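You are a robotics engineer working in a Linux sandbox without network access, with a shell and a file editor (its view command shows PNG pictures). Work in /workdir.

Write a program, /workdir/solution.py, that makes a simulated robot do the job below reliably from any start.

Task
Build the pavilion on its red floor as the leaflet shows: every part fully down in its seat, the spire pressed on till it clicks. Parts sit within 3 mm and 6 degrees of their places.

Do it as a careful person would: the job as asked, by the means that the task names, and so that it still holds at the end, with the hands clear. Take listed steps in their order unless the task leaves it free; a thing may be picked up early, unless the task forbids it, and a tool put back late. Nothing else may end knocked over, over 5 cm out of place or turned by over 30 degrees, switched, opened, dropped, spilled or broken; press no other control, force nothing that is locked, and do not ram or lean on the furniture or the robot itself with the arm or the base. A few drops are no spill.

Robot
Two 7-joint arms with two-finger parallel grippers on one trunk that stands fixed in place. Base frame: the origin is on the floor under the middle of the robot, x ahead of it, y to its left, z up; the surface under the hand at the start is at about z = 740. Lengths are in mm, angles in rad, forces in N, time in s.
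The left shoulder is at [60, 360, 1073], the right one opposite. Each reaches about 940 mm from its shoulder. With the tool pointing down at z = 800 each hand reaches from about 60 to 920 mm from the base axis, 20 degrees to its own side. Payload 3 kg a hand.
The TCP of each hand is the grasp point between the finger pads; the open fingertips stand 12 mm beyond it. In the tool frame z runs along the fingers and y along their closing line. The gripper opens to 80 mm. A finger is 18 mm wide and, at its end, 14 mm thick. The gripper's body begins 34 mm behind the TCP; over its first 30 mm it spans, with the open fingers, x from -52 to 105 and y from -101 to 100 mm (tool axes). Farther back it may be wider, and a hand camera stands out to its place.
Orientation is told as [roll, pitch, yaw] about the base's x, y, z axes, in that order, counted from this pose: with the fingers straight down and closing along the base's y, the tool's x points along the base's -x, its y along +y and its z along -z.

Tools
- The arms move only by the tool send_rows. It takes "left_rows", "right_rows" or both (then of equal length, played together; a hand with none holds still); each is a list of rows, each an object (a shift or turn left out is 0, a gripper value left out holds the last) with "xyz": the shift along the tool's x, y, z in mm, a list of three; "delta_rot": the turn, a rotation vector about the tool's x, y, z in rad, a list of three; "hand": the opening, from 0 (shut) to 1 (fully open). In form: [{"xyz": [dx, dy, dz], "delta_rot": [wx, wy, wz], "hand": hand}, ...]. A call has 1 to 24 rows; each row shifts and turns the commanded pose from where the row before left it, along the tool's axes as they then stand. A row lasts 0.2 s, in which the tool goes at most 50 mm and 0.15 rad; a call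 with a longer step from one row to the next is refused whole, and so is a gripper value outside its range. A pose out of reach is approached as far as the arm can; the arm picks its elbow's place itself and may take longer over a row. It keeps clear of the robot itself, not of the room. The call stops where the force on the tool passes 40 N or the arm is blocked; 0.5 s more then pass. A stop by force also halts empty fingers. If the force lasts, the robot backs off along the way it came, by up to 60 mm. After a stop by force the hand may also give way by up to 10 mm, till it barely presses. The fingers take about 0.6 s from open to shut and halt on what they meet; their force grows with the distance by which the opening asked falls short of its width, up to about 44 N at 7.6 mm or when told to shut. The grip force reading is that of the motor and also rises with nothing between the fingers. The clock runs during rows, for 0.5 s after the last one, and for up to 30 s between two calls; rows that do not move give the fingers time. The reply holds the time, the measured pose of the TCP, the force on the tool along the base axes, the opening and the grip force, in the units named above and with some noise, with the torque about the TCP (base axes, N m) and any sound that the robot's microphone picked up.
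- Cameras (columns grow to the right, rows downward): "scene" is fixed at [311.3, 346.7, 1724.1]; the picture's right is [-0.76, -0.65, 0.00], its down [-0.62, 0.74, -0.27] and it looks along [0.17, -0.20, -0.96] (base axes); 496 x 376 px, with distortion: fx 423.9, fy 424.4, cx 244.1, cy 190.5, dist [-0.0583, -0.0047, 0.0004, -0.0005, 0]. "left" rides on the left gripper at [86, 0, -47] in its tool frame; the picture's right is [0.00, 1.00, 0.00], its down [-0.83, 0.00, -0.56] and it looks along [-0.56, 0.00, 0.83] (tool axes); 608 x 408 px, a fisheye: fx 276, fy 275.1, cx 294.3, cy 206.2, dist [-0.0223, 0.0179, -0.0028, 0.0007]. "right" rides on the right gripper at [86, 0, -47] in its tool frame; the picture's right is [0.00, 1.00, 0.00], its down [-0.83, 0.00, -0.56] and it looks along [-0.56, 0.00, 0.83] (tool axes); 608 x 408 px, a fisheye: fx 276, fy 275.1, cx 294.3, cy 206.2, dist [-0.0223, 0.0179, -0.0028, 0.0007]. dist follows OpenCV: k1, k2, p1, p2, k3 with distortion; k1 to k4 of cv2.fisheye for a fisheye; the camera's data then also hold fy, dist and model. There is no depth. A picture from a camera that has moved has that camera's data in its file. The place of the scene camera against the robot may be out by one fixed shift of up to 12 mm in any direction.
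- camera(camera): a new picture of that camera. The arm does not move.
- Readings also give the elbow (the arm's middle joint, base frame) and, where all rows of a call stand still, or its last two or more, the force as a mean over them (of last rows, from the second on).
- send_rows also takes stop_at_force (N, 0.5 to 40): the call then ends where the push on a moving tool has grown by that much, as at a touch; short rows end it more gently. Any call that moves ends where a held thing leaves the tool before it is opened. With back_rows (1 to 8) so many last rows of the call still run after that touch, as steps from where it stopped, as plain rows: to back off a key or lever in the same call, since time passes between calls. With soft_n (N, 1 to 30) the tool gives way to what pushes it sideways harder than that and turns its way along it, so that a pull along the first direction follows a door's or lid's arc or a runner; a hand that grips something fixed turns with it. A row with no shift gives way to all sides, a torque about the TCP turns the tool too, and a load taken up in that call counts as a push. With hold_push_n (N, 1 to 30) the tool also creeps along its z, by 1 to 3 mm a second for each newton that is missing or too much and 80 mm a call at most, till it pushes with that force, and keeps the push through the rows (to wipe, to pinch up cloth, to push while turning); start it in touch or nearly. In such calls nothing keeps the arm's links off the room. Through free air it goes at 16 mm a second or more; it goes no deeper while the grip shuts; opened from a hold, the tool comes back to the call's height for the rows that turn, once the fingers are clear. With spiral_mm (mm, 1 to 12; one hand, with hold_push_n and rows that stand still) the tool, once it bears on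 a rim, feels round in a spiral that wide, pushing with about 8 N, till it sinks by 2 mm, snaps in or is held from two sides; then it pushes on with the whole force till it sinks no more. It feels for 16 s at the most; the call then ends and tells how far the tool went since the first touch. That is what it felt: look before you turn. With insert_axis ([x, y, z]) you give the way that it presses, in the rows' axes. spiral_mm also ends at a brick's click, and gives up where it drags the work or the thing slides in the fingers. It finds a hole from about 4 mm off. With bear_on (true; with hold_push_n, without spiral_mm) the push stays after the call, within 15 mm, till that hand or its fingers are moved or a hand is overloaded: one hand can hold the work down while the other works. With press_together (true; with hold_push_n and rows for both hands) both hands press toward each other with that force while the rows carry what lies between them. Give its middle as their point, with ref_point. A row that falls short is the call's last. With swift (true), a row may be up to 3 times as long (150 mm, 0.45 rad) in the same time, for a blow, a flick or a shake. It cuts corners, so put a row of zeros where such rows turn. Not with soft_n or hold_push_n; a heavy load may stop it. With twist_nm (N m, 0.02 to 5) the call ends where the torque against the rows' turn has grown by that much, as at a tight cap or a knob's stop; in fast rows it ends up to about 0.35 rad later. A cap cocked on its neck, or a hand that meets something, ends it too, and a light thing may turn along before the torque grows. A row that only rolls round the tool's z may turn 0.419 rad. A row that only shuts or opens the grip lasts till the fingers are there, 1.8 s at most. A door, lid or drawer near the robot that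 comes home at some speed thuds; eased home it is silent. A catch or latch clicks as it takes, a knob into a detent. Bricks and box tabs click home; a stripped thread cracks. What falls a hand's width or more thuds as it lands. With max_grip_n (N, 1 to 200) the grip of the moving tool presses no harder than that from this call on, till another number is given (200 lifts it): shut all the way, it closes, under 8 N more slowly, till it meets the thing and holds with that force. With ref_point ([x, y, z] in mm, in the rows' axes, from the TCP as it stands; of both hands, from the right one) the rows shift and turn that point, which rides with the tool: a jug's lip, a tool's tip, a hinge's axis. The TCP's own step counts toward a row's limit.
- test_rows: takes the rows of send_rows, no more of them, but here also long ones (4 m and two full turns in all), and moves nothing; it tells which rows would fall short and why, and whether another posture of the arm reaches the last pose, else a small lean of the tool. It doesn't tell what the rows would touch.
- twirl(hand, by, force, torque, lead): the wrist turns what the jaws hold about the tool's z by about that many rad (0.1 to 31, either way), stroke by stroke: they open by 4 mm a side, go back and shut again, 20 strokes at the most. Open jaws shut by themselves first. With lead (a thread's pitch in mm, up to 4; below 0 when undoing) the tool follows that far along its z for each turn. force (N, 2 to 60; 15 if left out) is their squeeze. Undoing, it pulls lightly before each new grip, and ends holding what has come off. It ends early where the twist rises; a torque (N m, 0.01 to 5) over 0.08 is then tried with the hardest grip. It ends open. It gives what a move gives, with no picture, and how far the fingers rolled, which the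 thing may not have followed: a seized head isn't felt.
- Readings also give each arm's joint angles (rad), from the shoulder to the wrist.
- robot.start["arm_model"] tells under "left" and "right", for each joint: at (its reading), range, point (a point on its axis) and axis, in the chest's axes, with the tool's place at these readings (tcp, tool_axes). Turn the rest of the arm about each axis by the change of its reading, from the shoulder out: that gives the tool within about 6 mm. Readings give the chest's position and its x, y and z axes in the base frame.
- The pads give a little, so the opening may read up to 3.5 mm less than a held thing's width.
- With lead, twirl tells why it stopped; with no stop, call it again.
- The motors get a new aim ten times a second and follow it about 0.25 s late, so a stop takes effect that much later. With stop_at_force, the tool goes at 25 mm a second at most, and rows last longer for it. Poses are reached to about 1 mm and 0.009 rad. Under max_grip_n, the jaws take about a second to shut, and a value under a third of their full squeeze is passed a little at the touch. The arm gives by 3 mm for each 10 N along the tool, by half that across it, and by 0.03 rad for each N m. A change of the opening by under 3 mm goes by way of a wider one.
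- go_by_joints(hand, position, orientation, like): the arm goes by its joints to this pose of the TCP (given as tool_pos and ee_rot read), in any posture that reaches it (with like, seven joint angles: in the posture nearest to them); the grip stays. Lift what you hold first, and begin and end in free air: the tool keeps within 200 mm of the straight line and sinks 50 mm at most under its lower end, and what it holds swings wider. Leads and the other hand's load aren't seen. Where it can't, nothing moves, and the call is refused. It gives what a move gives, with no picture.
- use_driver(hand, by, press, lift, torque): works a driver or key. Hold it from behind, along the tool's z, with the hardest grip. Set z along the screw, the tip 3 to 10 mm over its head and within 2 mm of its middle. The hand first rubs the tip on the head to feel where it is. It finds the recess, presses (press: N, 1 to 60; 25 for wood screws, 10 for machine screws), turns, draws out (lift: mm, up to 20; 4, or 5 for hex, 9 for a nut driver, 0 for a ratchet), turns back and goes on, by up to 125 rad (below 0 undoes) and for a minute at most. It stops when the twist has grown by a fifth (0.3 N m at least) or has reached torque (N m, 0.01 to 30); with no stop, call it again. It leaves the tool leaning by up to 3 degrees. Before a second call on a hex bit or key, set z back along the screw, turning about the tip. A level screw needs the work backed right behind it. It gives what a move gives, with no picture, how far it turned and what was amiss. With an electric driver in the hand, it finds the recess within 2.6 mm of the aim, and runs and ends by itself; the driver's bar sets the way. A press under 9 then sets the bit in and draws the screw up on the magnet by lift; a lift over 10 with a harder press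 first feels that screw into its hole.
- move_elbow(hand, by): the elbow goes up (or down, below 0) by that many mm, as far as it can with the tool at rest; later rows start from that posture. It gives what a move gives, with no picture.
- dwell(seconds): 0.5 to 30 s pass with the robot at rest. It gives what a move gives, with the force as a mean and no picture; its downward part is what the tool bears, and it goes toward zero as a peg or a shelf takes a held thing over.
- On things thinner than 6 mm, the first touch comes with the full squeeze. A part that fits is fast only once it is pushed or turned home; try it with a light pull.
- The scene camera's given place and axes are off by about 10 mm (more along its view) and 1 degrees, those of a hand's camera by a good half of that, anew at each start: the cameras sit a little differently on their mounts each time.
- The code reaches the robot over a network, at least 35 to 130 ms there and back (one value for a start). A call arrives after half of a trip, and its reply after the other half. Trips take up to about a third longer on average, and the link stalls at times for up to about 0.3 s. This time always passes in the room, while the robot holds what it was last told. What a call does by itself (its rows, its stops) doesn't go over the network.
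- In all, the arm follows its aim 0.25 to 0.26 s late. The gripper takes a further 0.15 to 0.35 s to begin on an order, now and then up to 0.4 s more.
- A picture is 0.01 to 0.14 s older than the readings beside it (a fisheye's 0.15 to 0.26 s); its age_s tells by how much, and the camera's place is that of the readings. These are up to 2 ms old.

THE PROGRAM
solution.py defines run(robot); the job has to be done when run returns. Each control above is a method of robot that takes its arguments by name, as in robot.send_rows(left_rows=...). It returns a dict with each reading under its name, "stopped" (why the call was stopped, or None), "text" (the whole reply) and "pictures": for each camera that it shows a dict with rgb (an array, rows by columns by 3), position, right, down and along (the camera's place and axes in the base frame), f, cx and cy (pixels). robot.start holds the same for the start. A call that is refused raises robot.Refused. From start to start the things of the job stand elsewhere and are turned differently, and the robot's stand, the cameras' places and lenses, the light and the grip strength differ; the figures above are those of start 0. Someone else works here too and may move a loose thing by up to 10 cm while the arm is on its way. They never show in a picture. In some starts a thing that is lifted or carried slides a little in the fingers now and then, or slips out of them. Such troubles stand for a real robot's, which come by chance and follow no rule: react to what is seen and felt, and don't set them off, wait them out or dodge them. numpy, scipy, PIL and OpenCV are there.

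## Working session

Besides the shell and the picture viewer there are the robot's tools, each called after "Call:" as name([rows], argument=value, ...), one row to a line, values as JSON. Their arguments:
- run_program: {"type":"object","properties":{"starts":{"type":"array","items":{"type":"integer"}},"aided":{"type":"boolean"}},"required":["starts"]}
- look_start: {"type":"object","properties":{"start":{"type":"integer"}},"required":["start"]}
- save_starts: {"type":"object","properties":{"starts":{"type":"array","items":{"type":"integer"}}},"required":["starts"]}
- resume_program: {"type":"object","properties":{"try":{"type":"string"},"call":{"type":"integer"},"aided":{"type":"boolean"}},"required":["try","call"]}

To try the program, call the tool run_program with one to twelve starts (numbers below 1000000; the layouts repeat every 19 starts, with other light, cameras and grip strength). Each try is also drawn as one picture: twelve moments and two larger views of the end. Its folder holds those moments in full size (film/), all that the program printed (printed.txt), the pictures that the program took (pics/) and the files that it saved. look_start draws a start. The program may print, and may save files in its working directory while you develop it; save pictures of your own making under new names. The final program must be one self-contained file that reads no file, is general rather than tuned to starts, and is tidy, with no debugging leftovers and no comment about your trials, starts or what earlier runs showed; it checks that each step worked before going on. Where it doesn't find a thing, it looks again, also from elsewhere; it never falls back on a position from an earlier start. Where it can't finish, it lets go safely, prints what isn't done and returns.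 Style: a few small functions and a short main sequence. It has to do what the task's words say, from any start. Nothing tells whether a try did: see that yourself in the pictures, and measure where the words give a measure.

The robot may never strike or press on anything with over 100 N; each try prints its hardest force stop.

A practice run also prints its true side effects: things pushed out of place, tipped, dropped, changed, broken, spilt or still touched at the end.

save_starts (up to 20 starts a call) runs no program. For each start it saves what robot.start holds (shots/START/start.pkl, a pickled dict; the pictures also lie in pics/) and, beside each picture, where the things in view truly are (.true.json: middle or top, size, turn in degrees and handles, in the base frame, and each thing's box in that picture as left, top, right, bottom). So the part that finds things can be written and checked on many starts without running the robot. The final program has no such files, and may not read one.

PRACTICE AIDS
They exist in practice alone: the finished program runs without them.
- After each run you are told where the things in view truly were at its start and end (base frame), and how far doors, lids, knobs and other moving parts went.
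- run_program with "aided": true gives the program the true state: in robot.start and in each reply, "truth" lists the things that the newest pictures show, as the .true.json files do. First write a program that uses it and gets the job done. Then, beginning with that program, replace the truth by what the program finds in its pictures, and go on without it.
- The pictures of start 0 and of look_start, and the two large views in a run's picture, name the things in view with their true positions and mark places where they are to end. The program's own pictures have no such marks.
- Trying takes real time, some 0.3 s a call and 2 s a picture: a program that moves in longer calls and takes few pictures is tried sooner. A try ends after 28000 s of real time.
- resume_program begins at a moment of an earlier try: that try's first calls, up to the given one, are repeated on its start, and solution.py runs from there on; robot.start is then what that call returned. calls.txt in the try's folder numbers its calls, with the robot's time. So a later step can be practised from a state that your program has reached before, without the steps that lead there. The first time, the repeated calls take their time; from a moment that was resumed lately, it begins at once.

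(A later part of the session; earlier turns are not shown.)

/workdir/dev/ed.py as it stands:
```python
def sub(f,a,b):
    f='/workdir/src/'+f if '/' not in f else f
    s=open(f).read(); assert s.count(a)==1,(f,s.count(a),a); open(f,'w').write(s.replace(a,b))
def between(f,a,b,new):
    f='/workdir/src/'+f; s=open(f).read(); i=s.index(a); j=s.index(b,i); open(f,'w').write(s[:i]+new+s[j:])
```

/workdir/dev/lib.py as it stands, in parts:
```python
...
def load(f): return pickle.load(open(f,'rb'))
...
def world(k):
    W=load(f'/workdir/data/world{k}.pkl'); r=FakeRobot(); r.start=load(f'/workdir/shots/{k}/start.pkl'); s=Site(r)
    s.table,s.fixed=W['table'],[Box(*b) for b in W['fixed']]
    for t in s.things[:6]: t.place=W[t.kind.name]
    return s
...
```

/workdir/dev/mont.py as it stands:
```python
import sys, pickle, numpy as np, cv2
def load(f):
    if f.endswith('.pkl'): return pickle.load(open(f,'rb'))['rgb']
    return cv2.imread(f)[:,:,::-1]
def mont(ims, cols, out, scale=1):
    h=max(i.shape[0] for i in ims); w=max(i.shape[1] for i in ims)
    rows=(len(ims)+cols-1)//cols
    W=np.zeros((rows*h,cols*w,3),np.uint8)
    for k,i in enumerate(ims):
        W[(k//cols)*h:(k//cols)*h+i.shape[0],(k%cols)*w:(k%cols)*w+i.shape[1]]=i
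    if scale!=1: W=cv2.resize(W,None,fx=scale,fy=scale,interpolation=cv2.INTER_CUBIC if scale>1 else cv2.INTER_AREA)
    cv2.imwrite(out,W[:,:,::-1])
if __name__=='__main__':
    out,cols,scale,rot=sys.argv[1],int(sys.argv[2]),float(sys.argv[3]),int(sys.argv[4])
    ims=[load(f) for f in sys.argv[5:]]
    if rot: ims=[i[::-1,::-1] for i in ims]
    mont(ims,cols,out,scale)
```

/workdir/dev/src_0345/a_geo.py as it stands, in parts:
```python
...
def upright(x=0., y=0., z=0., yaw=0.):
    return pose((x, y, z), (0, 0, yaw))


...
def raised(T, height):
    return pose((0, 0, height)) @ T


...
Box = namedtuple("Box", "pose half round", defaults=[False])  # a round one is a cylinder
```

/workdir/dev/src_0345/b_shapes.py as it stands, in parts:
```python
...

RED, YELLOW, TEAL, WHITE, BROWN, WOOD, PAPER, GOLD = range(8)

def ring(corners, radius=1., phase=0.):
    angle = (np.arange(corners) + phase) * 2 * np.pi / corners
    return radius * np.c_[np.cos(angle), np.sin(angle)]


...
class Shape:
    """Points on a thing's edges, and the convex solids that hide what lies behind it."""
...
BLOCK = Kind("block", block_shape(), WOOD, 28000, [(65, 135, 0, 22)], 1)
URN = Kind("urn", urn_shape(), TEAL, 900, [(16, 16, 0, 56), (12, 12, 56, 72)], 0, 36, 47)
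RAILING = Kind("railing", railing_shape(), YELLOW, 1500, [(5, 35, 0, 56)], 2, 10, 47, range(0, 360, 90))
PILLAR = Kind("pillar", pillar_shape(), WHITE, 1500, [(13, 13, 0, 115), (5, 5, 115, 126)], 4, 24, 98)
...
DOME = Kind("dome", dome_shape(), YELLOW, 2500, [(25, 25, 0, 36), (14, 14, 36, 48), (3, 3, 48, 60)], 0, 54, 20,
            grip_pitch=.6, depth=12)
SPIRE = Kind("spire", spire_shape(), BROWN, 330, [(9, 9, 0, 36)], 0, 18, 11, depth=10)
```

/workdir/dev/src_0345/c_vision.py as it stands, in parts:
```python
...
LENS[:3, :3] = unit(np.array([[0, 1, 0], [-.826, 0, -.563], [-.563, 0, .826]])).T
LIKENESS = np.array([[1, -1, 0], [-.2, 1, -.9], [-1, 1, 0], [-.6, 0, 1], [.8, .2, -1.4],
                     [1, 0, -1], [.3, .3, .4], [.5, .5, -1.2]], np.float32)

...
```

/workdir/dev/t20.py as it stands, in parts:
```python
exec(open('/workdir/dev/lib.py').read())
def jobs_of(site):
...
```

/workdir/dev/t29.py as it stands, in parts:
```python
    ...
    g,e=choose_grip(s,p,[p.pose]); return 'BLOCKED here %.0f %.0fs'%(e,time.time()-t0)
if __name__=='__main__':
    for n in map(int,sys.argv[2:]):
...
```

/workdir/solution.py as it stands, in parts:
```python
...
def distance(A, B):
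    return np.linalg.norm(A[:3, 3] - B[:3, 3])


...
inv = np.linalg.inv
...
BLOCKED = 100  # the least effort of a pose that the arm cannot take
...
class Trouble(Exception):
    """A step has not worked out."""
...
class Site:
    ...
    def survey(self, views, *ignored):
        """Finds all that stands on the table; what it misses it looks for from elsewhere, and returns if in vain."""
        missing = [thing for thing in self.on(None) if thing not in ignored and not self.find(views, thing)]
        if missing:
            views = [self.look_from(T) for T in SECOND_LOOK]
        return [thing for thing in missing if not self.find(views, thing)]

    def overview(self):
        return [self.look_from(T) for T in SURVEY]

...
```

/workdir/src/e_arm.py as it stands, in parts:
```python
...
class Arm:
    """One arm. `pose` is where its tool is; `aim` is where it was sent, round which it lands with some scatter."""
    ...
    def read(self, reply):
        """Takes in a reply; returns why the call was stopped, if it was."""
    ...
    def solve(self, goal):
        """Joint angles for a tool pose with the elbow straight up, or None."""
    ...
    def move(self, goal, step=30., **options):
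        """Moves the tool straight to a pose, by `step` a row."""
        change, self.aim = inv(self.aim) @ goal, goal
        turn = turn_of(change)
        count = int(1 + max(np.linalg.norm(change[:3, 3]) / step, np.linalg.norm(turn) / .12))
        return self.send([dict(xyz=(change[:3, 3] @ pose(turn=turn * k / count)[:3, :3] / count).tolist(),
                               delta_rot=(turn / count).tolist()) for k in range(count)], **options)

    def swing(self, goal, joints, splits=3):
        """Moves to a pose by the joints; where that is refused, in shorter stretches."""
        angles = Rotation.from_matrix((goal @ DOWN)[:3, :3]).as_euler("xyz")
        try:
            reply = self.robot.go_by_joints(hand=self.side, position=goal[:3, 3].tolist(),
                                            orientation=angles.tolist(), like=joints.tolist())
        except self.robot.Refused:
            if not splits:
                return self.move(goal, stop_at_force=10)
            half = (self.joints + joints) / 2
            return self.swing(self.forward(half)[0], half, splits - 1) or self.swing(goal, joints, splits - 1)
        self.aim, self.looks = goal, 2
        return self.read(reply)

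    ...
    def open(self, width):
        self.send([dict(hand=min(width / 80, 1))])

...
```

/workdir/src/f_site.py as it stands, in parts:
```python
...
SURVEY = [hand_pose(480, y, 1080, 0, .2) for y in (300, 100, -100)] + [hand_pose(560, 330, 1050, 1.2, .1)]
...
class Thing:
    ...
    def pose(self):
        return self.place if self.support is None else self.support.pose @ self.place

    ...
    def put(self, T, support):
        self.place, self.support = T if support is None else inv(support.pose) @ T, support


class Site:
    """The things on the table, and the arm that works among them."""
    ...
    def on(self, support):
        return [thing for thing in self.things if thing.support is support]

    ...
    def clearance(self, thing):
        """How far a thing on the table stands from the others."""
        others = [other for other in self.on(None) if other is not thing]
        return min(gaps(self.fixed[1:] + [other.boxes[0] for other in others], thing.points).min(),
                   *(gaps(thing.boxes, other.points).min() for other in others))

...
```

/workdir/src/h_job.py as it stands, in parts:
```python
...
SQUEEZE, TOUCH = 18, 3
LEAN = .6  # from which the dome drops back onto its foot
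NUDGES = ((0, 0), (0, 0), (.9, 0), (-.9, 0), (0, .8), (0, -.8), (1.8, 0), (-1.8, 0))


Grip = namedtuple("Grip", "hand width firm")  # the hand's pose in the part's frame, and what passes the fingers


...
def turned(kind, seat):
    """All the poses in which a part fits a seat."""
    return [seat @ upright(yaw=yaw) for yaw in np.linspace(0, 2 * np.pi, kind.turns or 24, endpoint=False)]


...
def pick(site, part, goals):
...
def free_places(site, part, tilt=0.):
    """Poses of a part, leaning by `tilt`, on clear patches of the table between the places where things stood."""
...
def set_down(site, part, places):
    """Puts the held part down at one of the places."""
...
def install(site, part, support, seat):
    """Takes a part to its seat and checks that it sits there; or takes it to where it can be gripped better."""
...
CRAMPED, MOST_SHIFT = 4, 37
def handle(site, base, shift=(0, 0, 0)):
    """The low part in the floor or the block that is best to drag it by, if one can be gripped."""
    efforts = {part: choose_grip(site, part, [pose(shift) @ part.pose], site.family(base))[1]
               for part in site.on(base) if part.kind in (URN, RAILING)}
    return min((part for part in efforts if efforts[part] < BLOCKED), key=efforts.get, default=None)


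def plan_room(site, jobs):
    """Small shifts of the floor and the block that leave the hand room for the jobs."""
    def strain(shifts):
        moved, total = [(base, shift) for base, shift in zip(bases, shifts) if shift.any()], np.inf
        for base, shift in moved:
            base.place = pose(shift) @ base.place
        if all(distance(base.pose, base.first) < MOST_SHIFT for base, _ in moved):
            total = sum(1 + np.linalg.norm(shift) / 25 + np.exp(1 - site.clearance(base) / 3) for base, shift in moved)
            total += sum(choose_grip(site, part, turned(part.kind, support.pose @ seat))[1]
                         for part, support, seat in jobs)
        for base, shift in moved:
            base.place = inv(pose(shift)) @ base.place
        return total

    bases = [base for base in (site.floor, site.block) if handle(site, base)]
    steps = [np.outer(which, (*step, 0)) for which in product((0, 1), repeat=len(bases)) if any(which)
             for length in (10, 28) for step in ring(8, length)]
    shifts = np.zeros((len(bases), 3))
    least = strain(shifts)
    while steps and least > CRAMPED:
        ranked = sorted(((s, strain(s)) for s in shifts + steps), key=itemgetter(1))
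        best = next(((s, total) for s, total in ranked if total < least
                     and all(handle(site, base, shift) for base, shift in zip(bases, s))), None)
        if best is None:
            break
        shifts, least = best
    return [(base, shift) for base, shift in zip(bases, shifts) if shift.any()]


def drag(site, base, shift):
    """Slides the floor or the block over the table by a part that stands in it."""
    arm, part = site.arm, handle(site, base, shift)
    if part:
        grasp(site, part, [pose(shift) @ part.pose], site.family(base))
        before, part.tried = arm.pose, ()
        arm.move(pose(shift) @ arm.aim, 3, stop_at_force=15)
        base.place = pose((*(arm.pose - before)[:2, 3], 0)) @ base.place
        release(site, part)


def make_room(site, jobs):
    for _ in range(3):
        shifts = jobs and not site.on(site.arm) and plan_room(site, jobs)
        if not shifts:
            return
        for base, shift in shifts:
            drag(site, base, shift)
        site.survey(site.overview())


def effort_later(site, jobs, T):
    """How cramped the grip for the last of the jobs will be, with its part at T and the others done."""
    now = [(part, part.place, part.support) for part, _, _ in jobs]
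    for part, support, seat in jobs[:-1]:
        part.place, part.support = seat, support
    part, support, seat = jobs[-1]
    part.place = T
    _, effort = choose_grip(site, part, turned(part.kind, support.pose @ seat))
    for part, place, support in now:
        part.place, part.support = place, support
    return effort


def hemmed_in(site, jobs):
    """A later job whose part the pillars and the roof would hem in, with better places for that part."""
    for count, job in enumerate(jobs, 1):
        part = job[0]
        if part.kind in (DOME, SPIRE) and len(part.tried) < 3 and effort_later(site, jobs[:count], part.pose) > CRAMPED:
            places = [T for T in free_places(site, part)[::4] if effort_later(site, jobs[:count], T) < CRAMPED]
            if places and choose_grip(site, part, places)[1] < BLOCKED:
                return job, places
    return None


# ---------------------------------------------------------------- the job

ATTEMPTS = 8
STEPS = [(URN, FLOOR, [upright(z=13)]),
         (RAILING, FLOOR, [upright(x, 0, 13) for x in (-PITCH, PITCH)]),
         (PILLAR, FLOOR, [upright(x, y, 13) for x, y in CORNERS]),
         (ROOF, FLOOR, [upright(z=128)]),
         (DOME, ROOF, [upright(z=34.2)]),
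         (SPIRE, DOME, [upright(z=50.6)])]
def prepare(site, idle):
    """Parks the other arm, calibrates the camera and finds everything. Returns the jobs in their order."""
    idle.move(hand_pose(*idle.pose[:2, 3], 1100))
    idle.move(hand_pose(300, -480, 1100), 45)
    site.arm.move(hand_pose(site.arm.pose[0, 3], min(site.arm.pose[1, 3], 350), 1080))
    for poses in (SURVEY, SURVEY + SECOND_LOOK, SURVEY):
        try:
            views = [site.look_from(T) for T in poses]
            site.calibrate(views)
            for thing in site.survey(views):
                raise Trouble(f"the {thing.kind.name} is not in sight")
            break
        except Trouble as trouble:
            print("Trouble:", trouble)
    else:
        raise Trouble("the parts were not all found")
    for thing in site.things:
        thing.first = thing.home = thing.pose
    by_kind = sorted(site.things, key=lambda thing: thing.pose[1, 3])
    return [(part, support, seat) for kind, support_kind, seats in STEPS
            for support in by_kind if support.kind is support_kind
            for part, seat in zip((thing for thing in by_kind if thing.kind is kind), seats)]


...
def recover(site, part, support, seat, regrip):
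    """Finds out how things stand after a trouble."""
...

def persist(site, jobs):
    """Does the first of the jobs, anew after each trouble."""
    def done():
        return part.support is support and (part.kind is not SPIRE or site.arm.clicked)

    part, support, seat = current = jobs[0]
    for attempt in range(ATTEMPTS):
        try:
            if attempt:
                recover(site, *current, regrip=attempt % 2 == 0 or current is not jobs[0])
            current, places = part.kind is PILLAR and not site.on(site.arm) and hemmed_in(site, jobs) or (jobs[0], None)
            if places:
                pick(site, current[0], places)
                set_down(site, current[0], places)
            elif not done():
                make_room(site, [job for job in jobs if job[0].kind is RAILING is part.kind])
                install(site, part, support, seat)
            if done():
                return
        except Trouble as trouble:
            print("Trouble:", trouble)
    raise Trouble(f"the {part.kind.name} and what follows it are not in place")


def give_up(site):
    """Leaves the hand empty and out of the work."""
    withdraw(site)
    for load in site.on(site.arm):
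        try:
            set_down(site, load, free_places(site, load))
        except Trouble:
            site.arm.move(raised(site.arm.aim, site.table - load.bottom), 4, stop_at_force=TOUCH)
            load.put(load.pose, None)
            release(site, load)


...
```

```bash
cd /workdir && cat > dev/t30.py <<'E'
exec(open('/workdir/dev/lib.py').read())
import traceback
def layout(n):
    rng=np.random.default_rng(n); k=int(rng.integers(19)); s=world(k)
    X=round((s.fixed[2].pose[0,3]-848)/50)*50; Y=round((s.fixed[1].pose[1,3]-520-529)/50)*50
    X0,Y0=50*rng.integers(4),50*rng.choice([0,0,1,1,2])
    s.fixed=[Box(pose((X0-X,Y0-Y,0))@b.pose,b.half) for b in s.fixed]
    R=dict(floor=(440,660,130,240),block=(465,570,360,430),roof=(405,700,-95,25))
    for _ in range(10000):
        for t in s.things[:6]: t.place=upright(3000+500*s.things.index(t),0,s.table)
        ok=True
        for i in (1,0,3,2,4,5):
            t=s.things[i]; r=R.get(t.kind.name,(340,675,-220,330))
            for _ in range(60):
                yaw=np.radians(rng.uniform(-112,-79) if rng.random()<.9 else rng.uniform(-125,-70)) if t.kind is BLOCK else rng.uniform(-np.pi,np.pi)*(t.kind.turns>0)
                t.place=upright(X0+rng.uniform(*r[:2]),Y0+rng.uniform(*r[2:]),s.table,yaw)
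                if t.kind in (URN,DOME,SPIRE) and t.pose[1,3]-Y0<-130 and t.pose[0,3]-X0>520: continue
                if s.clearance(t)>(18 if t.kind.turns else 20): break
            else: ok=False; break
        if ok: break
    for t in s.things: t.first=t.home=t.pose
    return s,X0,Y0
LOG=[]
class V:  # stands in for a picture
    def __init__(s): s.fingers=Shape()
def _move(a,goal,step=30,**k):
    stop=None; load=S.on(a); f=k.get('stop_at_force')
    if load and f==TOUCH and (goal@load[0].place)[2,3]<a.pose[2,3]: goal=raised(goal,12); stop='touch'
    if load and f==TOUCH+1: goal=raised(goal,5); stop='touch'
    if f==8: goal=a.aim; a.clicked=True
    q=a.solve(goal)
    if q is None: LOG.append('unreach%s'%goal[:3,3].round())
    else: a.joints=q
    a.pose=a.aim=goal; return stop
def _swing(a,goal,q,splits=3): a.pose=a.aim=goal; a.joints=q
def _open(a,w): a.opening=min(w,80)
def _close(a,f): a.opening=a.closed_at=CUR[0].width-1
Arm.move,Arm.swing,Arm.open,Arm.close,Arm.look=_move,_swing,_open,_close,lambda a:V()
Site.spot=lambda s,v,t,least=0:True
Site.survey=lambda s,v,*i:[]
check_hold=lambda *a:None
def seek(site,part,views,likely): part.put(likely[1],None)
CUR=[None]; _g=grasp; _cg=choose_grip; LAST=[None]
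def choose_grip(*a): LAST[0]=_cg(*a); return LAST[0]
def grasp(site,part,goals,towed=()):
    CUR[0]=part
    try: _g(site,part,goals,towed)
    finally:
        g,e=LAST[0]; LOG.append('%s%s%.0f'%('D'*bool(towed),part.kind.name[:2],e)+'W'*int(g is not None and g.width>60))
def print_(*a): LOG.append('<%s>'%' '.join(map(str,a[1:])))
def jobs_of(site):
    by = sorted(site.things, key=lambda t: t.first[1, 3])
    return [(p, s, q) for k, sk, seats in STEPS for s in by if s.kind is sk for p, q in zip((t for t in by if t.kind is k), seats)]
ATTEMPTS=3
def trial(n):
    global S,print
    S,X0,Y0=layout(n); LOG.clear(); t0=time.time(); S.arm.move(SURVEY[0]); out=print; print=print_
    try:
        J=jobs_of(S)
        for d in range(len(J)): persist(S,J[d:])
        res='ok'
    except Trouble as t: res='FAIL'
    except Exception: res='CRASH '+traceback.format_exc()
    print=out
    print(n,res,X0,Y0,' '.join(LOG),'%.0fs'%(time.time()-t0),flush=True)
if __name__=='__main__':
    for n in map(int,sys.argv[1:]): trial(n)
E
(nohup python3 dev/t30.py $(seq 0 2 199) > /tmp/r0.txt 2>&1 &); (nohup python3 dev/t30.py $(seq 1 2 199) > /tmp/r1.txt 2>&1 &); sleep 420; cat /tmp/r0.txt /tmp/r1.txt
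```

```text
0 ok 100 50 ur0 Dra0 ra1 ra1 pi0 pi0 pi0 pi0 ro0 do1 sp1 77s
2 ok 50 0 ur0 Dra1 ra1 ra2 pi0 pi0 pi0 pi0 ro0 do1 sp2 87s
4 ok 150 100 ur0 Dra0 ra1 ra1 do1 pi0 pi0 pi0 pi0 ro0 do1 sp3 95s
6 ok 100 50 ur0 Dra0 ra1 ra3 pi0 pi0 pi0 pi0 ro0 do1 sp1 86s
1 ok 100 50 ur0 ra1 ra1 pi0 pi0 pi0 pi0 ro0 do1 sp2 34s
3 ok 0 0 ur0 ra2 ra2 pi0 pi0 pi0 pi0 ro0 do1 sp4 53s
5 ok 150 0 ur0 Dra0 ra1 ra1 do1 pi0 pi0 pi0 pi0 ro1 do2 sp1 71s
7 ok 100 50 ur0 Dur0 Dra0 ra1 ra3 pi0 pi0 pi0 pi0 ro0 do1 sp2 105s
9 ok 150 100 ur1 Dra0 ra1 ra1 pi0 pi0 pi1 pi0 ro0 do1 sp1 74s
11 ok 0 50 ur0 ra2 ra2 sp1 pi0 pi0 pi0 pi0 ro0 do1 sp2 79s
```

```bash
cd /workdir && for d in runs/02[4-9]_start* runs/03*_start*; do t=$(grep -h "TROUBLE\|held thing left" $d/log.txt 2>/dev/null | sed 's/ *\([0-9]*\) *TROUBLE the/\1/; s/ *\([0-9]*\) *REPLY the held thing left.*/\1 SLIP/' | head -4 | tr '\n' ';'); [ -n "$t" ] && echo "$(basename $d) $t"; done | cut -c1-200
```

```text
024_start25 461 SLIP;461 roof slipped out of the fingers;642 SLIP;642 arm was stopped on its way;
026_start57 242 hand has no room to put the railing down;259 hand has no room to put the railing down;
026_start58 88 SLIP;88 urn slipped out of the fingers;253 urn is not where it was;319 urn is not where it was;
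026_start59 74 urn is not in sight;163 urn is not in sight;216 urn is not in sight;216 parts were not all found;
026_start61 419 arm was stopped on its way;534 hand has no room for the spire;
026_start62 524 SLIP;526 dome slipped out of the fingers;
026_start63 439 roof is not where it was;
026_start68 415 SLIP;
026_start69 507 dome is not where it was;
027_start61  421 TROUBLE x;
028_start57 120 hand has no room for the railing;215 hand has no room for the railing;311 hand has no room for the railing;401 hand has no room for the railing;
028_start59 246 pillar is not where it was;438 pillar is not to be found;623 pillar is not to be found;840 pillar is not to be found;
028_start63 247 SLIP;247 railing slipped out of the fingers;
029_start59 380 roof is not where it was;
029_start78 244 pillar does not sit right;358 hand has no room for the pillar;448 hand has no room for the pillar;544 hand has no room for the pillar;
029_start80 460 roof does not go into its seat;543 roof does not go into its seat;604 roof is not where it was;807 dome is not where it was;
029_start82 470 roof is not where it was;
029_start84 308 SLIP;308 arm was stopped on its way;784 hand has no room for the spire;827 hand has no room for the spire;
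029_start85 503 SLIP;503 arm was stopped on its way;778 SLIP;778 dome slipped out of the fingers;
031_start94 453 roof is not where it was;
031_start96 386 pillar does not go into its seat;450 pillar does not go into its seat;
032_start104 93 SLIP;93 arm was stopped on its way;532 roof is not where it was;
```

```bash
cd /workdir && cat > /tmp/e.py <<'E'
exec(open('/workdir/dev/ed.py').read())
sub('b_shapes.py','RED, YELLOW, TEAL, WHITE, BROWN, WOOD, PAPER, GOLD = range(8)','RED, YELLOW, TEAL, WHITE, BROWN, WOOD, GOLD = range(7)')
sub('c_vision.py','''LIKENESS = np.array([[1, -1, 0], [-.2, 1, -.9], [-1, 1, 0], [-.6, 0, 1], [.8, .2, -1.4],
                     [1, 0, -1], [.3, .3, .4], [.5, .5, -1.2]], np.float32)''','''# For each colour, the weights of red, green and blue that set it off from its surroundings.
LIKENESS = np.array([[1, -1, 0], [-.2, 1, -.9], [-1, 1, 0], [-.6, 0, 1], [.8, .2, -1.4], [1, 0, -1], [.5, .5, -1.2]],
                    np.float32)''')
sub('h_job.py','''(-1.8, 0))


Grip = namedtuple("Grip", "hand width firm")  # the hand's pose in the part's frame, and what passes the fingers
''','''(-1.8, 0))
Grip = namedtuple("Grip", "hand width firm")  # the hand's pose in the part's frame, and what passes the fingers
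Job = namedtuple("Job", "part support seat")  # the seat is a pose in the support's frame
''')
between('h_job.py','def plan_room','def drag','''def grip_effort(site, job):
    return choose_grip(site, job.part, turned(job.part.kind, job.support.pose @ job.seat))[1]


def plan_room(site, jobs):
    """Small shifts of the floor and the block that leave the hand room for the jobs."""
    def strain(shifts):
        moved, total = [(base, shift) for base, shift in zip(bases, shifts) if shift.any()], np.inf
        for base, shift in moved:
            base.place = pose(shift) @ base.place
        if all(distance(base.pose, base.first) < MOST_SHIFT for base, _ in moved):
            total = sum(1 + np.linalg.norm(shift) / 25 + np.exp(1 - site.clearance(base) / 3) for base, shift in moved)
            total += sum(grip_effort(site, job) for job in jobs)
        for base, shift in moved:
            base.place = inv(pose(shift)) @ base.place
        return total

    bases = [base for base in (site.floor, site.block) if handle(site, base)]
    steps = [np.outer(which, (*step, 0)) for which in product((0, 1), repeat=len(bases)) if any(which)
             for length in (10, 28) for step in ring(8, length)]
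    shifts = np.zeros((len(bases), 3))
    least = strain(shifts)
    while steps and least > CRAMPED:
        ranked = sorted(((s, strain(s)) for s in shifts + steps), key=itemgetter(1))
        best = next(((s, total) for s, total in ranked if total < least
                     and all(handle(site, base, shift) for base, shift in zip(bases, s))), None)
        if best is None:
            break
        shifts, least = best
    return [(base, shift) for base, shift in zip(bases, shifts) if shift.any()]


''')
between('h_job.py','def make_room','# ---------------------------------------------------------------- the job','''def make_room(site, jobs):
    """The railings are gripped so low that the floor or the block may have to give way for them."""
    railings = [job for job in jobs if job.part.kind is RAILING]
    for _ in range(3):
        shifts = plan_room(site, railings)
        if not shifts:
            return
        for base, shift in shifts:
            drag(site, base, shift)
        site.survey(site.overview())


def effort_later(site, jobs, T):
    """How cramped the grip for the last of the jobs will be, with its part at T and the others done."""
    now = [(part, part.place, part.support) for part, _, _ in jobs]
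    for part, support, seat in jobs[:-1]:
        part.place, part.support = seat, support
    jobs[-1].part.place = T
    effort = grip_effort(site, jobs[-1])
    for part, place, support in now:
        part.place, part.support = place, support
    return effort


def most_urgent(site, jobs):
    """The first job; or a later one whose part the pillars would hem in, with better places for that part."""
    if jobs[0].part.kind is PILLAR and not site.on(site.arm):
        for job in (job for job in jobs if job.part.kind in (DOME, SPIRE) and len(job.part.tried) < 3):
            till_then = jobs[:[other.part for other in jobs].index(job.part) + 1]
            if effort_later(site, till_then, job.part.pose) > CRAMPED:
                places = [T for T in free_places(site, job.part)[::4] if effort_later(site, till_then, T) < CRAMPED]
                if choose_grip(site, job.part, places)[1] < BLOCKED:
                    return job, places
    return jobs[0], None


''')
sub('h_job.py','''    return [(part, support, seat) for kind''','''    return [Job(part, support, seat) for kind''')
between('h_job.py','def persist','def give_up','''def persist(site, jobs):
    """Does the first of the jobs, anew after each trouble."""
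    def done():
        return part.support is support and (part.kind is not SPIRE or site.arm.clicked)

    part, support, seat = job = jobs[0]
    for attempt in range(ATTEMPTS):
        try:
            if attempt:
                recover(site, *job, regrip=attempt % 2 == 0 or job.part is not part)
            job, places = most_urgent(site, jobs)
            if places:
                pick(site, job.part, places)
                set_down(site, job.part, places)
            elif not done():
                if part.kind is RAILING and not site.on(site.arm):
                    make_room(site, jobs)
                install(site, part, support, seat)
            if done():
                return
        except Trouble as trouble:
            print("Trouble:", trouble)
    raise Trouble(f"the {part.kind.name} and what follows it are not in place")


''')
sub('h_job.py','''    if jobs[0].part.kind is PILLAR and not site.on(site.arm):
        for job in (job for job in jobs if job.part.kind in (DOME, SPIRE) and len(job.part.tried) < 3):
            till_then = jobs[:[other.part for other in jobs].index(job.part) + 1]
            if effort_later(site, till_then, job.part.pose) > CRAMPED:
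                places = [T for T in free_places(site, job.part)[::4] if effort_later(site, till_then, T) < CRAMPED]
                if choose_grip(site, job.part, places)[1] < BLOCKED:
                    return job, places
    return jobs[0], None
''','''    if jobs[0].part.kind is not PILLAR or site.on(site.arm):
        return jobs[0], None
    for count, job in enumerate(jobs, 1):
        part, till_then = job.part, jobs[:count]
        if part.kind in (DOME, SPIRE) and len(part.tried) < 3 and effort_later(site, till_then, part.pose) > CRAMPED:
            places = [T for T in free_places(site, part)[::4] if effort_later(site, till_then, T) < CRAMPED]
            if choose_grip(site, part, places)[1] < BLOCKED:
                return job, places
    return jobs[0], None
''')
sub('z_dev.py','return [(p, s, q) for k','return [Job(p, s, q) for k')
sub('/workdir/dev/t30.py','return [(p, s, q) for k','return [Job(p, s, q) for k')
E
python3 /tmp/e.py; grep -n PAPER src/*.py; dev/build.sh; python3 -m pyflakes solution.py 2>&1 | head; python3 dev/t30.py 11; cat /tmp/r0.txt /tmp/r1.txt | awk '{print $2}' | sort | uniq -c; grep -h "FAIL\|CRASH\|<\|unreach\|[a-z][1-9][0-9]\|[a-z][5-9]" /tmp/r0.txt /tmp/r1.txt
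```

```text
1579 solution.py
python3.13: No module named pyflakes
11 ok 0 50 ur0 ra2 ra2 sp1 pi0 pi0 pi0 pi0 ro0 do1 sp2 118s
      2 FAIL
     15 ok
8 FAIL 50 0 ur1 ra1 ra1 pi0 pi0 pi0 pi0 ro0 do102 <the hand has no room for the dome> do102 <the hand has no room for the dome> do102 <the hand has no room for the dome> 111s
13 FAIL 150 100 ur0 ra1 ra195W <the hand has no room for the railing> ra195W <the hand has no room for the railing> ra195W <the hand has no room for the railing> 45s
```

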